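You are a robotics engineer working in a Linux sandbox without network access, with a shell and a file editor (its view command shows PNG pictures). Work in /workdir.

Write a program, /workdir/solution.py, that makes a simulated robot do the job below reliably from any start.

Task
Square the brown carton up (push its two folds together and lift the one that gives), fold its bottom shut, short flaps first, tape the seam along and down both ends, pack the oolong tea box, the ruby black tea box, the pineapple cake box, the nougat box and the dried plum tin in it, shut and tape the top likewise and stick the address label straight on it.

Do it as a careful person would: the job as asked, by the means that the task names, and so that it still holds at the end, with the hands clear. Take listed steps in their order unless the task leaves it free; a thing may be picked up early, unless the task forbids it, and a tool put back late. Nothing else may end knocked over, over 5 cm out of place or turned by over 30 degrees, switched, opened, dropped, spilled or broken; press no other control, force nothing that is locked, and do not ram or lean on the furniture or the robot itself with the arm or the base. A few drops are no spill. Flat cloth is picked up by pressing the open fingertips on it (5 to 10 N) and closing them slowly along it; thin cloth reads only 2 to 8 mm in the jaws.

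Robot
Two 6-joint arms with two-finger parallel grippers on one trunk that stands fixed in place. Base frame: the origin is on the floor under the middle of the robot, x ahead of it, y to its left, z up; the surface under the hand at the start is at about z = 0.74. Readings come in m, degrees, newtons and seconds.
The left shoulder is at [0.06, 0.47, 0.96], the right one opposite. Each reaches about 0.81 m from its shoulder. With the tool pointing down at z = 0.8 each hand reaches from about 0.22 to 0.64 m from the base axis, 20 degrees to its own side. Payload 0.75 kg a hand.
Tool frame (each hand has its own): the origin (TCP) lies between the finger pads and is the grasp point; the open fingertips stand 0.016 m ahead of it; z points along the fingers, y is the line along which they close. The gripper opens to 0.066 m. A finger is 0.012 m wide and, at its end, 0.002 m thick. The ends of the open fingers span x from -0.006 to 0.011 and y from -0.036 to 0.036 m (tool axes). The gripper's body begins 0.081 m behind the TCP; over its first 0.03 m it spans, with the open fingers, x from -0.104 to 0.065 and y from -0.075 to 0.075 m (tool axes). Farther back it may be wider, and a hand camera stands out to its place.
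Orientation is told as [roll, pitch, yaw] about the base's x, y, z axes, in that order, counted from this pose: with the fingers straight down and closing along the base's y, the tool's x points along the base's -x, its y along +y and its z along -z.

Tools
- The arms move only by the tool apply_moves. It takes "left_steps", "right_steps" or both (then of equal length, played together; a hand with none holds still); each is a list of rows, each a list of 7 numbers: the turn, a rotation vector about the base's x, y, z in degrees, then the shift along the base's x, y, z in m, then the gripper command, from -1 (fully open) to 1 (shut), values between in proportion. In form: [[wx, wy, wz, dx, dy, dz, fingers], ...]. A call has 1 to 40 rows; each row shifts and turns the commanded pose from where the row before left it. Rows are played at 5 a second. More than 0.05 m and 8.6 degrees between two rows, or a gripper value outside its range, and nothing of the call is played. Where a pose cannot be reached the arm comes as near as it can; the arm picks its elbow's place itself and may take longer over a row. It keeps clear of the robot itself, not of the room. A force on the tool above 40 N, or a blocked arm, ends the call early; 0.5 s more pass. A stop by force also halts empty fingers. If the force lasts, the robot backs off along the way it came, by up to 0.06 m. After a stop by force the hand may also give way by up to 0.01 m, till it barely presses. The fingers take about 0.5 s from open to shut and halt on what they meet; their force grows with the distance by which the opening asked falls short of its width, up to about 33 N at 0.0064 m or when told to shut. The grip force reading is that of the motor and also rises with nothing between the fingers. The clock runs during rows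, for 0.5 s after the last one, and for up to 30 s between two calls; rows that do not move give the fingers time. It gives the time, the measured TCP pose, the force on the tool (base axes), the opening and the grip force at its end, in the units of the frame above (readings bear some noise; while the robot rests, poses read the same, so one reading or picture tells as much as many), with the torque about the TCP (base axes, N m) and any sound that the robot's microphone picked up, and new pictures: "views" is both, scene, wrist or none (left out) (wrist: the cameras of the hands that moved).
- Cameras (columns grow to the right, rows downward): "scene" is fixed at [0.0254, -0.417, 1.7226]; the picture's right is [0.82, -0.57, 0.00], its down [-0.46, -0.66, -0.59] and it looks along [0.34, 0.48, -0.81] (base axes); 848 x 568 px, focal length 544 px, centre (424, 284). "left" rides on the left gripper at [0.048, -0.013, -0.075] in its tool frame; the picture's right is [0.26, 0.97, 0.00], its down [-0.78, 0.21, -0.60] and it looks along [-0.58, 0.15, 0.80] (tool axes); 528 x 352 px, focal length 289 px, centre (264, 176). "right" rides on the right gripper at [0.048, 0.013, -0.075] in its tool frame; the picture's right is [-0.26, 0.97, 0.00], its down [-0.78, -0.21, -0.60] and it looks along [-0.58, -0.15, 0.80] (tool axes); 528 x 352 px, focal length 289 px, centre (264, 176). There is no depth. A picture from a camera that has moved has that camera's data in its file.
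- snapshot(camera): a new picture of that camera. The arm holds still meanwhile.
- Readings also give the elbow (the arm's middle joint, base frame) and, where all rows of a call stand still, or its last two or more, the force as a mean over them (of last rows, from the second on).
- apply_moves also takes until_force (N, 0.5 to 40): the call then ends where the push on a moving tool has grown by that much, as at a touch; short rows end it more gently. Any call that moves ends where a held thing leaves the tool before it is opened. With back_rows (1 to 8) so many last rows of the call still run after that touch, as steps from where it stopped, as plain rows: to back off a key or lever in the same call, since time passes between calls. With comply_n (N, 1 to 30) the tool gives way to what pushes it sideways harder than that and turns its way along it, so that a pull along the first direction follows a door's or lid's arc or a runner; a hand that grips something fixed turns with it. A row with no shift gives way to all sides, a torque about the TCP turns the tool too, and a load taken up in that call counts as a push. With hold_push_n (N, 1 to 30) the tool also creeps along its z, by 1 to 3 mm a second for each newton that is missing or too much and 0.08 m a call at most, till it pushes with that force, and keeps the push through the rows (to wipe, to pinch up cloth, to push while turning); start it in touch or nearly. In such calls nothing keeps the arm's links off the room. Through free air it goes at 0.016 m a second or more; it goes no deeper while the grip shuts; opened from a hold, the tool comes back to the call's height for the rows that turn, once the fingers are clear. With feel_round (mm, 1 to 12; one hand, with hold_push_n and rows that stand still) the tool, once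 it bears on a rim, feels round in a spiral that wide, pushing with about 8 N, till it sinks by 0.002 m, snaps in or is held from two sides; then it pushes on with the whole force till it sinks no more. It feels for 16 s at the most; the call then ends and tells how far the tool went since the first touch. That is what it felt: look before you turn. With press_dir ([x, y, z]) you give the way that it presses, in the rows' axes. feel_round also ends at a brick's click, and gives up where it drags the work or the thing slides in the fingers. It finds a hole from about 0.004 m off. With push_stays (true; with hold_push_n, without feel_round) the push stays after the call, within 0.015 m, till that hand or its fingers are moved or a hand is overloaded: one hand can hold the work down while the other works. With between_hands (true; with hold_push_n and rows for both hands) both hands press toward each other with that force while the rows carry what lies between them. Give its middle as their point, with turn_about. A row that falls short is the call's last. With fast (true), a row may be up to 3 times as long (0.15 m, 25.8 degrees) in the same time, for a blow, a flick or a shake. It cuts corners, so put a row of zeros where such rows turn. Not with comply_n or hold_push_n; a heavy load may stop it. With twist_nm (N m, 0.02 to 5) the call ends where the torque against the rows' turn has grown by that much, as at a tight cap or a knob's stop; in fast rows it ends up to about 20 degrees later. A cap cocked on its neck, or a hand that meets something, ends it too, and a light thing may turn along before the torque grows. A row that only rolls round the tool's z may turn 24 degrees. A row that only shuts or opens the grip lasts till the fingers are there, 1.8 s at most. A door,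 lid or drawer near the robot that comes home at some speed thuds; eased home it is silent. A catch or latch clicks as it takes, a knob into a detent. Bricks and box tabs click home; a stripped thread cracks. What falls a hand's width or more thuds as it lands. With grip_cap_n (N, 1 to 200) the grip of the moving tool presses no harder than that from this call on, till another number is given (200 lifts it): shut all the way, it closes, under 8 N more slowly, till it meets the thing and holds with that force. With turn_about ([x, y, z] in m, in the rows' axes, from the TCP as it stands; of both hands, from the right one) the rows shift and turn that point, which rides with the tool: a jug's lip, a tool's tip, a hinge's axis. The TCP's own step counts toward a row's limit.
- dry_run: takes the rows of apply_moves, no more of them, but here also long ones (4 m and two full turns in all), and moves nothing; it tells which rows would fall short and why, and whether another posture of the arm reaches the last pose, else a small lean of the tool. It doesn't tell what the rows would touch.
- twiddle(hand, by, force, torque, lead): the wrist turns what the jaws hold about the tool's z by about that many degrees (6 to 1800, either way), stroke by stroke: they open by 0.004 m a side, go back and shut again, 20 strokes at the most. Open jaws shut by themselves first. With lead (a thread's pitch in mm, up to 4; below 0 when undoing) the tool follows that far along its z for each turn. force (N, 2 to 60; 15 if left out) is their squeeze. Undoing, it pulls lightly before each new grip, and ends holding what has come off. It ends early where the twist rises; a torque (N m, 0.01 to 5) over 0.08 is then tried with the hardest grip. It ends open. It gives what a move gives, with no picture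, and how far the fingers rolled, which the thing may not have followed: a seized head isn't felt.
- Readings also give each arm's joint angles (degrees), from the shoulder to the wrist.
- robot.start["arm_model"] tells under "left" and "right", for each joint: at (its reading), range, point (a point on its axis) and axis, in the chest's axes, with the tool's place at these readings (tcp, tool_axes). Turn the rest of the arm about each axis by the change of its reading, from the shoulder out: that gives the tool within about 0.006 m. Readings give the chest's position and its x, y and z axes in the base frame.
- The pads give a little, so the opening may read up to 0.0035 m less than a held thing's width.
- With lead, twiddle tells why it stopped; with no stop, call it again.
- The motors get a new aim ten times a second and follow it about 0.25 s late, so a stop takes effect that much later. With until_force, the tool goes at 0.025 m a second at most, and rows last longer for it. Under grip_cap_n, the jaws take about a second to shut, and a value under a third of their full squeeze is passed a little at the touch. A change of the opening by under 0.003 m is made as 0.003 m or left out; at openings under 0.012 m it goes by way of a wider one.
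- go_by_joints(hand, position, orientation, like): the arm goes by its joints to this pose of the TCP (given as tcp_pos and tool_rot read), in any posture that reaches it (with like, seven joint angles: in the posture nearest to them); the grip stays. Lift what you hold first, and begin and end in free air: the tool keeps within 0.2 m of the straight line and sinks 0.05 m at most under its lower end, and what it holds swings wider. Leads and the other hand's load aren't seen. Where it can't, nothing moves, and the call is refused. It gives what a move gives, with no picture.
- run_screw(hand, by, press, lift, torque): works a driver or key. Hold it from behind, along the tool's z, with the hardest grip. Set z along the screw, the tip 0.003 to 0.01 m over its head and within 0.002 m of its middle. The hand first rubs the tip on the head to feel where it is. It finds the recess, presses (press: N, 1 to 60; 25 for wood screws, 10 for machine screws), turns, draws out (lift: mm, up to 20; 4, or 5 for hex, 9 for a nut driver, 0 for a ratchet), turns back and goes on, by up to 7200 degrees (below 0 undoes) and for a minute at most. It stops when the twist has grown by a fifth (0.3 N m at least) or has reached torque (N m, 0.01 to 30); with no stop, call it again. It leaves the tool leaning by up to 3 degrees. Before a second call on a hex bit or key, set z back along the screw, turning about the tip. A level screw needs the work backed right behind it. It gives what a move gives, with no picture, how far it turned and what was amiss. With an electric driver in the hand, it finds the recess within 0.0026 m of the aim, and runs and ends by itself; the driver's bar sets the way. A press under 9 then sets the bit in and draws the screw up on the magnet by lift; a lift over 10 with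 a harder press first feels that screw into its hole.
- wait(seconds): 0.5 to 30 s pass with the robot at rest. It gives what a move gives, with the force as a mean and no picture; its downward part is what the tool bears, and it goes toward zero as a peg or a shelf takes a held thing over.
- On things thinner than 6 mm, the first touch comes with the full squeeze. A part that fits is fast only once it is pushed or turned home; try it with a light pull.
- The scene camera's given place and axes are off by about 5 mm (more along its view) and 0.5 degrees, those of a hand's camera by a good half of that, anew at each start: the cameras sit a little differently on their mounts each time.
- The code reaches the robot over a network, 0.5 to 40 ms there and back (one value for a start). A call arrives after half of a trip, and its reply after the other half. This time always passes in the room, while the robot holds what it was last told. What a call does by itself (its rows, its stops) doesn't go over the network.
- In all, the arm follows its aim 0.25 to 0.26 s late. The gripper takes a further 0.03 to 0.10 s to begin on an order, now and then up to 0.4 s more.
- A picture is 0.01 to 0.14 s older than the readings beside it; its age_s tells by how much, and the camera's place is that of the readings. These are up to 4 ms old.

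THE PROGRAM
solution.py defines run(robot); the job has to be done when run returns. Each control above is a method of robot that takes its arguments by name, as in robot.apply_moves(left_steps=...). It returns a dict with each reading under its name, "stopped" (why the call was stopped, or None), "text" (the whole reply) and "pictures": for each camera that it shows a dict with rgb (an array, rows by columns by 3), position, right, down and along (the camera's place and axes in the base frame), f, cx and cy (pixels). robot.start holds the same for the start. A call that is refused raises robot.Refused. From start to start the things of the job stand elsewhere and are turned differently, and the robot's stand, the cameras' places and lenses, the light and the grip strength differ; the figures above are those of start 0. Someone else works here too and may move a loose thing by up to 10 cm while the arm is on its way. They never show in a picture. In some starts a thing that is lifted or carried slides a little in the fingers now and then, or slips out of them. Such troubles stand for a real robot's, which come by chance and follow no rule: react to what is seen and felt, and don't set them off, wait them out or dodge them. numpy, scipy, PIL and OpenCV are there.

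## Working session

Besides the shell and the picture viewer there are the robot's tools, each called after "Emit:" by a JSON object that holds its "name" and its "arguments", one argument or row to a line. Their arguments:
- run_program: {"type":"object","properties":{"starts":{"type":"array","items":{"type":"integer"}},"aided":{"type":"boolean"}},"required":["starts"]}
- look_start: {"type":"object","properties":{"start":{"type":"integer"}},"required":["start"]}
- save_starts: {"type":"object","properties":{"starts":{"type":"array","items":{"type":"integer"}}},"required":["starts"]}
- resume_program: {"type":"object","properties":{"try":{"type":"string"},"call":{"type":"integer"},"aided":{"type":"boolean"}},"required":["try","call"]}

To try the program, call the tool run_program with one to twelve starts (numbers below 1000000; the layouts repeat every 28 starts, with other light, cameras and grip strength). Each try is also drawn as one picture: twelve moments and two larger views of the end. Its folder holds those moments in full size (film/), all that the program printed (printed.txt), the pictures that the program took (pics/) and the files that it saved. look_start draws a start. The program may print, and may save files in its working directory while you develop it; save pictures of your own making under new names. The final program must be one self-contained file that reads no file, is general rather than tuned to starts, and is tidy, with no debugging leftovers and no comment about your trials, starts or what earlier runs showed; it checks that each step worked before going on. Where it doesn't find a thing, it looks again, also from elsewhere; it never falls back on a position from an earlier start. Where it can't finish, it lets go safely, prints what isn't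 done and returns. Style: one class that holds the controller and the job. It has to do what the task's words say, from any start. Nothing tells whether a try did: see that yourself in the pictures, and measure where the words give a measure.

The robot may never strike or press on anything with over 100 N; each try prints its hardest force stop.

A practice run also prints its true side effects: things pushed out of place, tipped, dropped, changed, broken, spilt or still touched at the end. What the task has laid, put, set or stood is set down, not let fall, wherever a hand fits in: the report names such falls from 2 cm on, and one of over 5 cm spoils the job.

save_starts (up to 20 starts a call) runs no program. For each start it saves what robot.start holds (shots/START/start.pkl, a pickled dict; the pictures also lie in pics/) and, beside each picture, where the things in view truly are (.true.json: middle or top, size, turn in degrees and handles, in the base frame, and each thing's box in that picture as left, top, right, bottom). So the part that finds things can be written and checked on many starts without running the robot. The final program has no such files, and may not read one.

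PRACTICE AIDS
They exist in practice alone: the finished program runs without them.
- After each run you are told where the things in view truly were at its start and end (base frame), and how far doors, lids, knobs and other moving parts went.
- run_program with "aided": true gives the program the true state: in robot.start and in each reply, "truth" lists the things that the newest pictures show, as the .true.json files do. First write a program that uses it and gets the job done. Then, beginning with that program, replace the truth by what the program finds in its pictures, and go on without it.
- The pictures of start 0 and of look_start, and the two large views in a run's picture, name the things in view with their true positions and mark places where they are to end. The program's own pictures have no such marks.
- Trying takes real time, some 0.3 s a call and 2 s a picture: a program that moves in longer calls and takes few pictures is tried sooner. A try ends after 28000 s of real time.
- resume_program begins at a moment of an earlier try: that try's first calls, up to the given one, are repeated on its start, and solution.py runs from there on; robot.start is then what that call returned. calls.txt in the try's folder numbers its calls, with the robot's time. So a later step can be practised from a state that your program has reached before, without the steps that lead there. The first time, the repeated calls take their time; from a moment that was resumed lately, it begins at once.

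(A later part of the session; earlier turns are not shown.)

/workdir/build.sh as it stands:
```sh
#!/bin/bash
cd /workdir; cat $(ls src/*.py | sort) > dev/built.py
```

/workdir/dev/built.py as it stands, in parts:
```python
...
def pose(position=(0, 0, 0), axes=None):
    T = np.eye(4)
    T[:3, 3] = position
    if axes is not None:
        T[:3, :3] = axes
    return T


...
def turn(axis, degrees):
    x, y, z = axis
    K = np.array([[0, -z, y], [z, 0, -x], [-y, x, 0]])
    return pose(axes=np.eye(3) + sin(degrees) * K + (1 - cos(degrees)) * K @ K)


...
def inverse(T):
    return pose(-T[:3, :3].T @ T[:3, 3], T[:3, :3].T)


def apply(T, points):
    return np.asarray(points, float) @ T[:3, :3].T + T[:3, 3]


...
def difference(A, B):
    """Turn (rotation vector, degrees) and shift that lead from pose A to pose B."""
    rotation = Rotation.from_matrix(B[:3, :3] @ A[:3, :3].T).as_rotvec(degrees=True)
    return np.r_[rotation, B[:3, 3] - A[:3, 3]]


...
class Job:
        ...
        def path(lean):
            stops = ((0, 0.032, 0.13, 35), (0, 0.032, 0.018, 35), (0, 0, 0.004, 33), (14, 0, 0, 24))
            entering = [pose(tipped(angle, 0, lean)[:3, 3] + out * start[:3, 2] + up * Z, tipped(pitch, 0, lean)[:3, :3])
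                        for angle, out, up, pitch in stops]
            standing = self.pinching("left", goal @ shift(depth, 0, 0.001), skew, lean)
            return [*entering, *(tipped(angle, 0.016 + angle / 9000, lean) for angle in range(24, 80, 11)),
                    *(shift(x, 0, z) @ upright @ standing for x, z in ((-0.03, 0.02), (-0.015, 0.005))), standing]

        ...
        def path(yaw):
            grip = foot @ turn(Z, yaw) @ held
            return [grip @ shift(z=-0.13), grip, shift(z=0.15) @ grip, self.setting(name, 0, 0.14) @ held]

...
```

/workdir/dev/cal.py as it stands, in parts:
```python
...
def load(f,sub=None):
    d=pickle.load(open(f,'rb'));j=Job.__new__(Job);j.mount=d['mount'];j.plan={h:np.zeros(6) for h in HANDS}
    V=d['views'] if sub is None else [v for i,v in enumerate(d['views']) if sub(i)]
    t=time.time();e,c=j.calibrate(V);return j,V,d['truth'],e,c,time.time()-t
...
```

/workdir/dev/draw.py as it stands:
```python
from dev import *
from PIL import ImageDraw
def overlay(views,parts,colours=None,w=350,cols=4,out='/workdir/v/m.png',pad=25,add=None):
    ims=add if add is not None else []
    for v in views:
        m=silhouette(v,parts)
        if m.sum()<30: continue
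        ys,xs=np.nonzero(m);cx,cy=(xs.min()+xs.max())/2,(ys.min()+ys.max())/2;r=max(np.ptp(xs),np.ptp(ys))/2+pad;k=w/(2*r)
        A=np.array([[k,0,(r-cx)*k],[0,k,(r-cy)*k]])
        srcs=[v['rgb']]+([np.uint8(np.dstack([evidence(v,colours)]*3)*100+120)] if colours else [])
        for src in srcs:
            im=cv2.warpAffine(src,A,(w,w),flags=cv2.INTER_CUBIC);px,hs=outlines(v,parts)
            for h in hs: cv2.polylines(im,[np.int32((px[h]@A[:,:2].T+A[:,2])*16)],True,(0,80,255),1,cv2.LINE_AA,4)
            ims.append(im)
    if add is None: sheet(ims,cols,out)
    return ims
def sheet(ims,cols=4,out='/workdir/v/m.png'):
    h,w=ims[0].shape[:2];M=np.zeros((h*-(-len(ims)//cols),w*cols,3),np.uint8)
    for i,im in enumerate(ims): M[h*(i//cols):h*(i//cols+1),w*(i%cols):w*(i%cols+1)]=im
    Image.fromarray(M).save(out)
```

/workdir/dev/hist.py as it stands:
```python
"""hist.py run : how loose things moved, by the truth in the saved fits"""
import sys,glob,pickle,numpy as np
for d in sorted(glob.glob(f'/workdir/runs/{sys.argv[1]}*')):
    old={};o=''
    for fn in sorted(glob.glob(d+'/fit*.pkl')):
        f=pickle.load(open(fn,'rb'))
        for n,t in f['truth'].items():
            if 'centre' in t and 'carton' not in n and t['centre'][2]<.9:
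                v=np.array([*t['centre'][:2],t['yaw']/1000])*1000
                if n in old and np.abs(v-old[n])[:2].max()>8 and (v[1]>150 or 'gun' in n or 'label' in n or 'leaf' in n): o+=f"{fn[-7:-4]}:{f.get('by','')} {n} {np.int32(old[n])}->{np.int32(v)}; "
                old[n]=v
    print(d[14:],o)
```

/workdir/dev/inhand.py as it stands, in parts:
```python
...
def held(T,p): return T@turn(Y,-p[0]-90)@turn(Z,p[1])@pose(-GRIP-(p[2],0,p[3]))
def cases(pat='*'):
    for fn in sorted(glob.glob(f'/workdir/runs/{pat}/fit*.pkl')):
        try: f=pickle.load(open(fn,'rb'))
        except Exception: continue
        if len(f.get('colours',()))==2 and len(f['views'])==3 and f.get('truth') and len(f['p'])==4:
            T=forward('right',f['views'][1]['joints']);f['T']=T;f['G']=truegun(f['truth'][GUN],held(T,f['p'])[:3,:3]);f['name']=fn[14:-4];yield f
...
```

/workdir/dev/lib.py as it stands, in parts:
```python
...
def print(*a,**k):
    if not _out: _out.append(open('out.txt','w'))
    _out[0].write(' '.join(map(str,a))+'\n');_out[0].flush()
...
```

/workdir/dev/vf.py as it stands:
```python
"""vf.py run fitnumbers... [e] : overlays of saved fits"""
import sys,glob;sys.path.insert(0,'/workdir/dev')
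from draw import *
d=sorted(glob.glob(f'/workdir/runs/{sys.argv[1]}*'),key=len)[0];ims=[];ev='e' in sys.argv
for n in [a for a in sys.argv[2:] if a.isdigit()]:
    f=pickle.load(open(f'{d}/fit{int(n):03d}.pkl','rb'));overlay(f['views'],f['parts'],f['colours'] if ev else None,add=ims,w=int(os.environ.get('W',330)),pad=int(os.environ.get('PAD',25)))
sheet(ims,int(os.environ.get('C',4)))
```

```bash
cd /workdir && grep -h -B1 -A0 "out of reach" runs/095_start3/log.txt runs/095_start26/log.txt | cut -c1-600; grep -rh "out of reach" runs/0[6-9]*/log.txt | cut -c1-330 | sed 's/[0-9.]\+/N/g' | sort | uniq -c | sort -rn | head; grep -rh "stopped" runs/*/log.txt | cut -c1-330 | sed 's/[0-9.]\+/N/g' | sort | uniq -c | sort -rn | head -20
```

```text
right_elbow: [0.1958, -0.3449, 1.2038]
right hand out of reach, approached as far as the arm can: row 9 (row 9: joint 5 at its end (1 is at the shoulder); short by 0.005 m and 1.0 degrees)
--
right_elbow: [0.2491, -0.34, 1.1631]
right hand out of reach, approached as far as the arm can: row 1 (row 1: the arm can't take that pose from this posture; short by 0.0 m and 3.0 degrees)
      2 left hand out of reach, approached as far as the arm can: row N (row N: the arm would meet the robot's body; short by N m and N degrees)
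      1 right hand out of reach, approached as far as the arm can: row N (row N: the arm would meet the other arm; short by N m and N degrees)
      1 right hand out of reach, approached as far as the arm can: row N (row N: the arm can't take that pose from this posture; short by N m and N degrees)
      1 right hand out of reach, approached as far as the arm can: row N (row N: joint N at its end (N is at the shoulder); short by N m and N degrees)
      1 left hand out of reach, approached as far as the arm can: row N (row N: the arm can't take that pose from this posture; short by N m and N degrees)
     10 stopped in row N (right hand): the force on the tool changed by as much as was asked; the commanded pose now lies on the row's line, as far along as the tool got
      8 stopped in row N (right hand): the force on the tool passed its limit at N N (the readings are from after the stop); the commanded pose is now the measured one
      8 stopped in row N (left hand): the force on the tool changed by as much as was asked; the commanded pose now lies on the row's line, as far along as the tool got
      7 stopped in row N (left hand): the force on the tool passed its limit at N N (the readings are from after the stop); the commanded pose is now the measured one
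      2 stopped in row N (left hand): the held thing left the tool; the commanded pose is now the measured one
      1 stopped in row N (right hand): the held thing left the tool; the commanded pose is now the measured one
      1 stopped in row N (right hand): the force on the tool passed its limit at N N (the readings are from after the stop) (hand on the other arm); the commanded pose is now the measured one
      1 stopped in row N (right hand): the arm was blocked; the commanded pose is now the measured one
      1 stopped in row N (right hand): the arm was blocked (hand on something outside); the commanded pose is now the measured one
```

```bash
cd /workdir && cat > dev/inhand2.py <<'E'
import sys;sys.path.insert(0,'/workdir/dev')
from inhand import *
if __name__=='__main__':
    C=list(cases('09*'));pickle.dump(C,open('/tmp/inhand.pkl','wb'))
    for f in C:
        h=lambda p:f['T']@turn(Y,-p[0]-90)@turn(Z,p[1])@turn(X,p[5])@pose(-GRIP-(p[2],p[4],p[3]))
        r=least_squares(lambda p:difference(h(p),f['G'])*(1,1,1,1000,1000,1000),[*f['p'],0,0])
        print(f['name'],I(f['p']*(1,1,1000,1000)),'true',I(r.x*(1,1,1000,1000,1000,1)),'err',I((held(f['T'],f['p'])[:3,3]-f['G'][:3,3])*1000))
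E
python3 dev/inhand2.py
```

```text
093_start1/fit015 (-30,-1,-2,-5) true (-30,-1,-21,0,0,0) err (6,-14,12)
093_start2/fit012 (-29,-2,-19,-9) true (-27,-1,-21,6,0,0) err (6,-3,0)
093_start2/fit014 (-32,-1,-16,-10) true (-27,-1,-21,7,0,0) err (-5,-3,4)
093_start2/fit016 (-26,-6,-27,-7) true (-26,-7,-22,5,-1,0) err (12,3,-2)
093_start2/fit018 (-23,-3,-42,-7) true (-23,-2,-22,7,0,1) err (14,10,-17)
093_start2/fit020 (-16,-4,-43,-3) true (-23,-3,-22,7,0,1) err (41,6,-16)
093_start9/fit012 (-27,-1,-21,-4) true (-26,-1,-20,-2,4,1) err (-2,1,0)
095_start1/fit025 (-30,0,-17,-6) true (-30,-1,-23,-2,0,1) err (6,0,7)
095_start1/fit026 (-30,0,-17,-6) true (-30,-1,-23,-2,0,1) err (6,0,7)
095_start1/fit029 (-33,-4,-17,-11) true (-29,-7,-24,-1,-2,1) err (-4,7,12)
095_start1/fit030 (-33,-4,-17,-11) true (-29,-7,-24,-1,-2,1) err (-4,7,12)
095_start12/fit023 (-29,0,-17,-2) true (-29,-1,-16,7,3,0) err (8,8,5)
095_start12/fit024 (-29,0,-17,-2) true (-29,-1,-16,7,3,0) err (8,8,5)
095_start12/fit027 (-30,-4,-19,-6) true (-28,-7,-18,7,2,0) err (5,13,8)
095_start12/fit028 (-30,-4,-19,-6) true (-28,-7,-18,7,2,0) err (5,12,8)
095_start12/fit033 (-29,-4,-21,-6) true (-26,-6,-23,6,2,1) err (4,9,9)
095_start12/fit034 (-22,-4,-22,-10) true (-26,-6,-23,6,2,1) err (37,6,10)
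095_start12/fit074 (-31,0,-18,-2) true (-32,0,-16,6,3,0) err (11,5,2)
095_start12/fit075 (-31,0,-18,-2) true (-32,0,-16,6,3,0) err (11,5,2)
095_start12/fit078 (-31,-4,-19,-7) true (-29,-7,-18,7,2,0) err (6,14,8)
095_start12/fit079 (-31,-4,-19,-7) true (-29,-7,-18,7,2,0) err (6,14,8)
095_start12/fit084 (-29,-4,-21,-6) true (-27,-7,-22,7,2,-1) err (0,10,9)
095_start12/fit085 (-29,-4,-21,-6) true (-27,-7,-22,7,2,-1) err (0,10,9)
095_start15/fit027 (-37,-1,-18,-6) true (-37,-1,-21,-6,0,-1) err (-1,0,4)
095_start15/fit028 (-37,-1,-19,-5) true (-37,-1,-21,-6,0,-1) err (0,1,3)
095_start15/fit031 (-44,-6,-15,-7) true (-39,-8,-22,-7,0,-5) err (-24,4,10)
095_start15/fit032 (-44,-6,-15,-7) true (-39,-8,-22,-7,0,-5) err (-24,4,10)
095_start16/fit023 (-30,0,-18,-6) true (-30,0,-21,-4,5,0) err (1,3,7)
095_start16/fit024 (-30,0,-18,-6) true (-30,0,-21,-4,5,0) err (1,3,7)
095_start16/fit027 (-31,-4,-19,-10) true (-28,-6,-24,-4,4,0) err (-5,9,11)
095_start16/fit028 (-31,-4,-19,-10) true (-28,-6,-24,-4,4,0) err (-5,9,11)
095_start2/fit023 (-33,0,-17,-5) true (-33,-1,-20,4,1,-1) err (8,2,4)
095_start2/fit024 (-33,0,-17,-5) true (-33,-1,-20,4,1,-1) err (8,2,4)
095_start2/fit027 (-34,-3,-17,-8) true (-32,-4,-19,5,0,2) err (5,1,4)
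095_start2/fit028 (-32,-4,-17,-9) true (-32,-4,-19,5,0,2) err (17,-1,3)
095_start2/fit068 (-27,0,-15,-4) true (-25,-1,-17,6,0,0) err (4,3,4)
095_start2/fit069 (-27,0,-15,-4) true (-25,-1,-17,6,0,0) err (4,3,4)
095_start2/fit072 (-27,-4,-17,-8) true (-24,-7,-18,7,-1,1) err (2,6,5)
095_start2/fit073 (-27,-4,-17,-8) true (-24,-7,-18,7,-1,1) err (2,6,5)
095_start2/fit078 (-26,-5,-20,-9) true (-21,-6,-23,7,-1,2) err (-1,4,6)
095_start2/fit079 (-24,-5,-24,-9) true (-21,-6,-23,7,-1,2) err (6,5,2)
095_start24/fit029 (-21,0,-19,-4) true (-20,-1,-21,2,2,1) err (0,4,6)
095_start24/fit030 (-21,0,-19,-4) true (-20,-1,-21,2,2,1) err (0,4,6)
095_start24/fit031 (-29,0,-19,-4) true (-30,-1,-23,0,1,1) err (6,1,5)
095_start24/fit032 (-29,0,-19,-4) true (-30,-1,-23,0,1,1) err (6,1,5)
095_start24/fit035 (-31,-4,-19,-10) true (-28,-7,-22,3,0,2) err (1,7,8)
095_start24/fit036 (-27,-5,-19,-10) true (-28,-7,-22,3,0,2) err (18,2,6)
095_start4/fit023 (-39,0,-16,-10) true (-37,-2,-20,-12,5,1) err (-9,7,13)
095_start4/fit024 (-39,0,-16,-10) true (-37,-2,-20,-12,5,1) err (-9,7,13)
095_start4/fit027 (-42,-5,-15,-13) true (-37,-8,-24,-12,4,-4) err (-22,7,14)
095_start4/fit028 (-42,-5,-15,-13) true (-37,-8,-24,-12,4,-4) err (-22,7,14)
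095_start4/fit033 (-46,-6,-20,-11) true (-40,-9,-28,-10,3,-5) err (-28,8,15)
095_start4/fit034 (-46,-6,-20,-11) true (-40,-9,-28,-10,3,-5) err (-28,8,15)
095_start5/fit023 (-30,0,-17,-2) true (-30,-1,-20,0,1,0) err (3,1,5)
095_start5/fit024 (-30,0,-17,-2) true (-30,-1,-20,0,1,0) err (3,1,5)
095_start5/fit027 (-31,-4,-18,-7) true (-29,-6,-21,-2,1,1) err (-3,5,7)
095_start5/fit028 (-31,-4,-18,-7) true (-29,-6,-21,-2,1,1) err (-3,5,7)
095_start8/fit023 (-23,-1,-18,-4) true (-22,0,-23,2,-1,1) err (1,-5,2)
095_start8/fit024 (-23,-1,-18,-4) true (-22,0,-23,2,-1,1) err (1,-5,2)
095_start8/fit025 (-30,0,-18,-4) true (-29,-1,-24,0,-2,1) err (4,-1,6)
095_start8/fit026 (-30,0,-18,-4) true (-29,-1,-24,0,-2,1) err (4,-1,6)
095_start8/fit029 (-30,-4,-22,-8) true (-27,-7,-27,1,-4,-1) err (-3,5,7)
095_start8/fit030 (-30,-4,-22,-8) true (-27,-7,-27,1,-4,-1) err (-3,5,7)
095_start9/fit023 (-32,0,-19,-3) true (-31,-1,-19,-4,4,0) err (-3,6,5)
095_start9/fit024 (-32,0,-19,-2) true (-31,-1,-19,-4,4,0) err (-3,6,5)
095_start9/fit027 (-33,-4,-19,-6) true (-30,-6,-21,-4,5,-1) err (-12,10,9)
095_start9/fit028 (-33,-4,-19,-6) true (-30,-6,-21,-4,5,-1) err (-12,10,9)
```

```bash
cd /workdir && cat > /tmp/t1.py <<'E'
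import sys;sys.path.insert(0,'/workdir/dev')
from inhand import *
C=[f for f in pickle.load(open('/tmp/inhand.pkl','rb')) if '095' in f['name']][::2]
def ev(name,guess,spread,search=False):
    E=[];Q=[]
    for f in C:
        T=f['T'];h=lambda p:T@turn(Y,-p[0]-90)@turn(Z,p[1])@pose(-GRIP-(p[2],p[4],p[3]))
        after=f['p'][1]<-2.5
        p,q,sd=fit(f['views'],f['colours'],lambda p:gun(h(p)),guess(f,after),spread,search)
        e=apply(inverse(f['G']),h(p)[:3,3])*1000;E.append([*e,after]);Q.append(q)
    E=np.array(E)
    for a in(0,1): print(name,a,'mean',E[E[:,3]==a,:3].mean(0).round(1),'sd',E[E[:,3]==a,:3].std(0).round(1),'q',np.round(np.array(Q)[E[:,3]==a].mean(),2), 'z',E[E[:,3]==a,2].round())
ev('old',lambda f,a:(f['guess'][0],-2,-.018,-.006,0),(6,3,.007,.007,1e-5))
ev('new',lambda f,a:(f['guess'][0],-6.7 if a else -.8,-.021,0,.002),(6,1,.004,.006,.003))
ev('new2',lambda f,a:(f['guess'][0],-6.7 if a else -.8,-.021,0,.002),(4,.5,.002,.004,.003))
ev('new3',lambda f,a:(f['guess'][0],-6.7 if a else -.8,-.021,0,.002),(4,.5,.002,.004,.00001))
E
python3 /tmp/t1.py; python3 dev/vf.py 095_start15 31; 
```

```text
old 0 mean [-2.3  5.5  2.7] sd [2.2 3.4 5. ] q 0.49 z [ 6.  8. 11. -1.  1.  8.  4. -0.  6. -9.  3.  2.  3. -3.]
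old 1 mean [-2.3 11.5 -5. ] sd [ 2.9  3.6 10.2] q 0.39 z [ -5.   4.   3.   6.   0. -23.  -6.   5.   2.  -0.   0. -21. -27.  -3.  -3. -13.]
new 0 mean [-1.2  5.   3.9] sd [3.4 2.5 4.8] q 0.53 z [ 6. 13. 11.  0.  2.  9.  7. -6.  5.  0.  3.  2.  4. -2.]
new 1 mean [-1.7  6.5  3.7] sd [2.8 2.9 7.1] q 0.45 z [ 5.  7.  9. 16.  6. -8.  0.  9. 10. 10.  8. -9. -5.  2.  3. -4.]
new2 0 mean [-0.8  4.2  3.4] sd [3.3 2.6 8.7] q 0.52 z [  8.  13.  13.   2.   2.  10.   8. -24.   6.   1.   3.   2.   4.  -1.]
new2 1 mean [-1.9  4.2  6.1] sd [2.8 3.7 9. ] q 0.43 z [ 9. 16. 11. 16.  7. -9.  4. 24. 11.  9. 11. -9. -7.  2.  3. -1.]
new3 0 mean [0.5 0.2 4.5] sd [3.6 2.3 7.4] q 0.27 z [ 5. 10. 10. -1.  2.  9.  8. -2. 25. -2.  1.  1.  2. -4.]
new3 1 mean [-2.  -1.7  1.5] sd [3.2 4.8 7.3] q 0.21 z [ 11.   7.   2.   9.   7.  -1.  -9.  13.   7.   5.   1.  -4.  -0.  -4.  -6. -13.]
```

View /workdir/v/m.png

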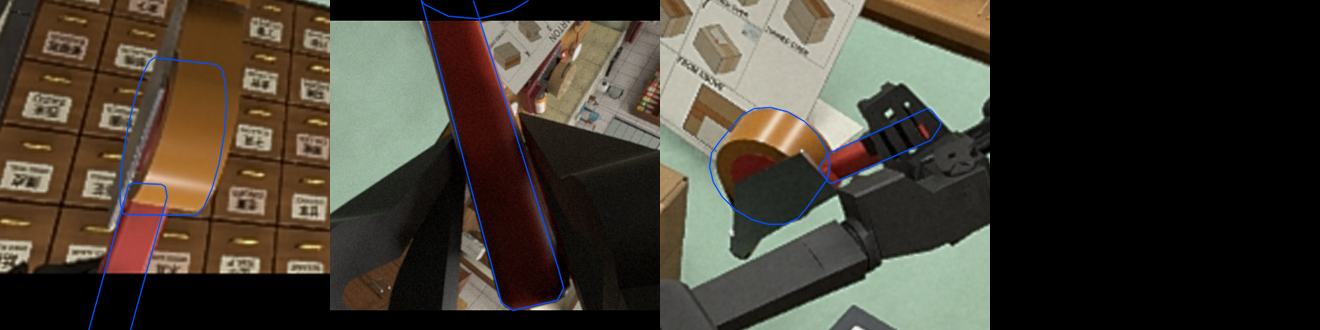

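```bash
cd /workdir && grep -l "held thing left" runs/*/log.txt | while read f; do d=$(dirname $f); echo "== $d"; grep -B3 -A3 "held thing left" $d/out.txt | cut -c1-210; done; grep -h -A22 "held thing left" runs/095_start1/log.txt | head -5; ls runs | wc -l; grep -l "SAVED oolong" runs/*/out.txt | wc -l; grep -c "SAVED \(oolong\|ruby\|pineapple\|nougat\|dried\)" runs/*/out.txt | grep -v ":0"
```

```text
== runs/033_start0
[201] 357s down r:(403,-244,921) e(0,0,0) r(0,0,0) F(-3,-1,10) w66  stopped in row 5 (right hand): the force on the tool passed its limit at 47 N (the readings are from after the stop); the commanded pose is no
[202] 358s grip r:(403,-243,924) e(-1,1,4) r(0,0,0) F(-1,-2,9) w4  
[203] 359s lift r:(407,-277,919) e(-1,4,0) r(1,0,0) F(1,2,6) w4  
[204] 362s hang r:(417,-316,1092) e(0,0,0) r(0,0,0) F(0,0,0) w0  stopped in row 7 (right hand): the held thing left the tool; the commanded pose is now the measured one
   GUN P(645,-245,769) phi=0.3 bank=89.9 skew=0.0 | beta=70.8 pitch=13.7 Pin(-110,71,380)
SAVED gun call 205
== runs/048_start0
[372] 607s down l:(440,456,775) e(-2,0,0) r(0,0,0) F(1,0,1) w66 
[373] 609s grip l:(440,455,774) e(-2,-1,-1) r(0,0,0) F(1,0,4) w51 
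6.6
  [374] !! stopped in row 7 (left hand): the held thing left the tool; the commanded pose is now the measured one
       carton(425,52,792,-98,90) tea(378,7,766,174,0) cake(431,469,764,-85,0) tea(392,121,766,-9,0) 
[376] 616s carry l:(362,7,937) e(2,1,5) r(-1,0,1) F(-6,7,-2) w0 
[378] 620s in l:(317,-27,786) e(0,-2,5) r(-1,0,0) F(-1,0,3) w0 
== runs/088_start0
   fit8 yellow n2 (68,52,34) (449,453,-3,745) c0.57 q0.78
[364] 514s pack l:(438,454,810) e(1,1,-1) r(0,0,0) F(-4,-2,1) w66 
[365] 515s pack l:(450,453,773) e(1,1,0) r(0,0,0) F(-4,0,2) w66 
  [367] !! stopped in row 6 (left hand): the held thing left the tool; the commanded pose is now the measured one
[367] 519s pack l:(450,454,882) e(0,0,0) r(0,0,0) F(2,-1,1) w21 
FAILED pineapple Trouble('stopped in row 6 (left hand): the held thing left the tool; the commanded pose is now the measured one') line [1291, 603, 629]
       cake(440,459,764,-94,0) 
123
8
runs/086_start0/out.txt:1
runs/087_start0/out.txt:5
runs/088_start0/out.txt:2
runs/089_start0/out.txt:5
runs/095_start1/out.txt:3
runs/095_start12/out.txt:5
runs/095_start16/out.txt:5
runs/095_start2/out.txt:5
```

```bash
cd /workdir && python3 dev/hist.py 095_start16 | cut -c1-900; python3 dev/hist.py 095_start12 | cut -c1-600; python3 dev/hist.py 095_start2 | cut -c1-500; grep -E "SAVED|fit.* card" runs/095_start16/out.txt | awk '{print $1,$2}' | tr '\n' ' ' | cut -c1-1200; ./build.sh; python3 dev/sim.py 16 26 15 4 | cut -c1-900
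```

```text
095_start16 031:locate red tape gun [ 423 -159    2]->[ 401 -170    3]; 033:locate red tape gun [ 401 -170    3]->[ 398 -189    3]; 062:locate red tape gun [ 398 -189    3]->[ 402 -236    2]; 
095_start12 037:locate red tape gun [ 510 -213    7]->[ 501 -218   10]; 096:locate address label [ 534 -393  -83]->[377  38   4]; 
095_start2 031:locate red tape gun [ 466 -219    4]->[ 455 -227    5]; 092:locate address label [ 437 -394  -74]->[335  40   6]; 
095_start24 039:locate red tape gun [ 412 -217    2]->[ 396 -230    2]; 
095_start26 
fit1 card fit2 card SAVED ready fit7 card fit8 card fit9 card fit10 card fit11 card fit12 card SAVED opened fit13 card fit14 card SAVED stood fit15 card fit16 card SAVED square SAVED short fit17 card fit18 card SAVED folded fit25 card fit26 card fit29 card fit30 card fit31 card fit32 card SAVED taped fit33 card fit34 card SAVED turned fit35 card fit36 card SAVED spread fit39 card fit40 card SAVED oolong fit44 card fit45 card SAVED ruby fit49 card fit50 card SAVED pineapple fit54 card fit55 card SAVED nougat fit59 card fit60 card SAVED dried SAVED short2 fit62 card fit63 card SAVED folded2 
16 (420,205) dict_values([52, 40]) 0 878s 361 calls {'see_lying_carton:839r': (4, '(49,36,35,6,101,-49)'), 'open_out:901lgoods': (7, 'rail'), 'open_out:916lgoods': (6, 'rail'), 'quarter_turn:1298rgun': (-22, 'cam'), 'quarter_turn:1299rgun': (-22, 'cam'), 'quarter_turn:1290rgun': (3, 'cam'), 'turn_over:1305rgun': (1, 'cam'), 'fold_long_flaps:1064rgun': (3, 'rail'), 'fold_long_flaps:1072rgun': (3, 'rail'), 'fold_long_flaps:1073rgun': (-2, 'rail'), 'stick_label:1441rgun': (4, 'cam'), 'stick_label:1444rgun': (4, 'cam')} [] 7 swings ['swing l stand_up', 'swing l looks', 'swing l quarter_turn', 'swing r quarter_turn', 'swing l looks', 'swing r looks',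 'swing r stick_label']
26 (470,205) dict_values([52, 40]) 0 868s 355 calls {'open_out:901lgoods': (6, 'rail'), 'open_out:902lgoods': (6, 'rail'), 'open_out:916lgoods': (5, 'rail'), 'quarter_turn:1298rgun': (-8, 'cam'), 'quarter_turn:1299rgun': (-8, 'cam'), 'quarter_turn:1290rgun': (7, 'cam'), 'fold_long_flaps:1073rgun': (-2, 'rail'), 'stick_label:1441rgun': (4, 'cam'), 'stick_label:1444rgun': (4, 'cam')} [] 7 swings ['swing l stand_up', 'swing l looks', 'swing l quarter_turn', 'swing r quarter_turn', 'swing l looks', 'swing r looks', 'swing r stick_label']
15 (420,55) dict_values([28, 40]) 0 861s 354 calls {'open_out:901lgoods': (6, 'rail'), 'open_out:916lgoods': (4, 'rail'), 'stand_up:957lP': (1, '(297,-27,849)'), 'take_gun:1121rfeeder': (-7, 'finger'), 'put_gun_back:1141rfeeder': (-6, 'finger'), 'put_gun_back:1142rfeeder': (-6, 'finger'), 'quarter_turn:1298lgoods': (0, 'cam'), 'quarter_turn:1299lgoods': (-7, 'cam')} [] 6 swings ['swing l quarter_turn', 'swing r quarter_turn', 'swing l looks', 'swing r looks', 'swing r stick_label', 'swing r looks']
4 (470,5) dict_values([44, 40]) 0 856s 354 calls {'open_out:901lgoods': (5, 'rail'), 'open_out:916lgoods': (3, 'rail'), 'quarter_turn:1298lgoods': (-9, 'cam'), 'quarter_turn:1299lgoods': (-9, 'cam'), 'set_down:1377l': (2, '(-56,66,33,-24,77,36)'), 'set_down:1380l': (2, '(-56,67,33,-24,75,37)'), 'set_down:1381l': (2, '(-56,66,33,-24,77,36)')} [] 6 swings ['swing l quarter_turn', 'swing r quarter_turn', 'swing l looks', 'swing r looks', 'swing r stick_label', 'swing r looks']
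```

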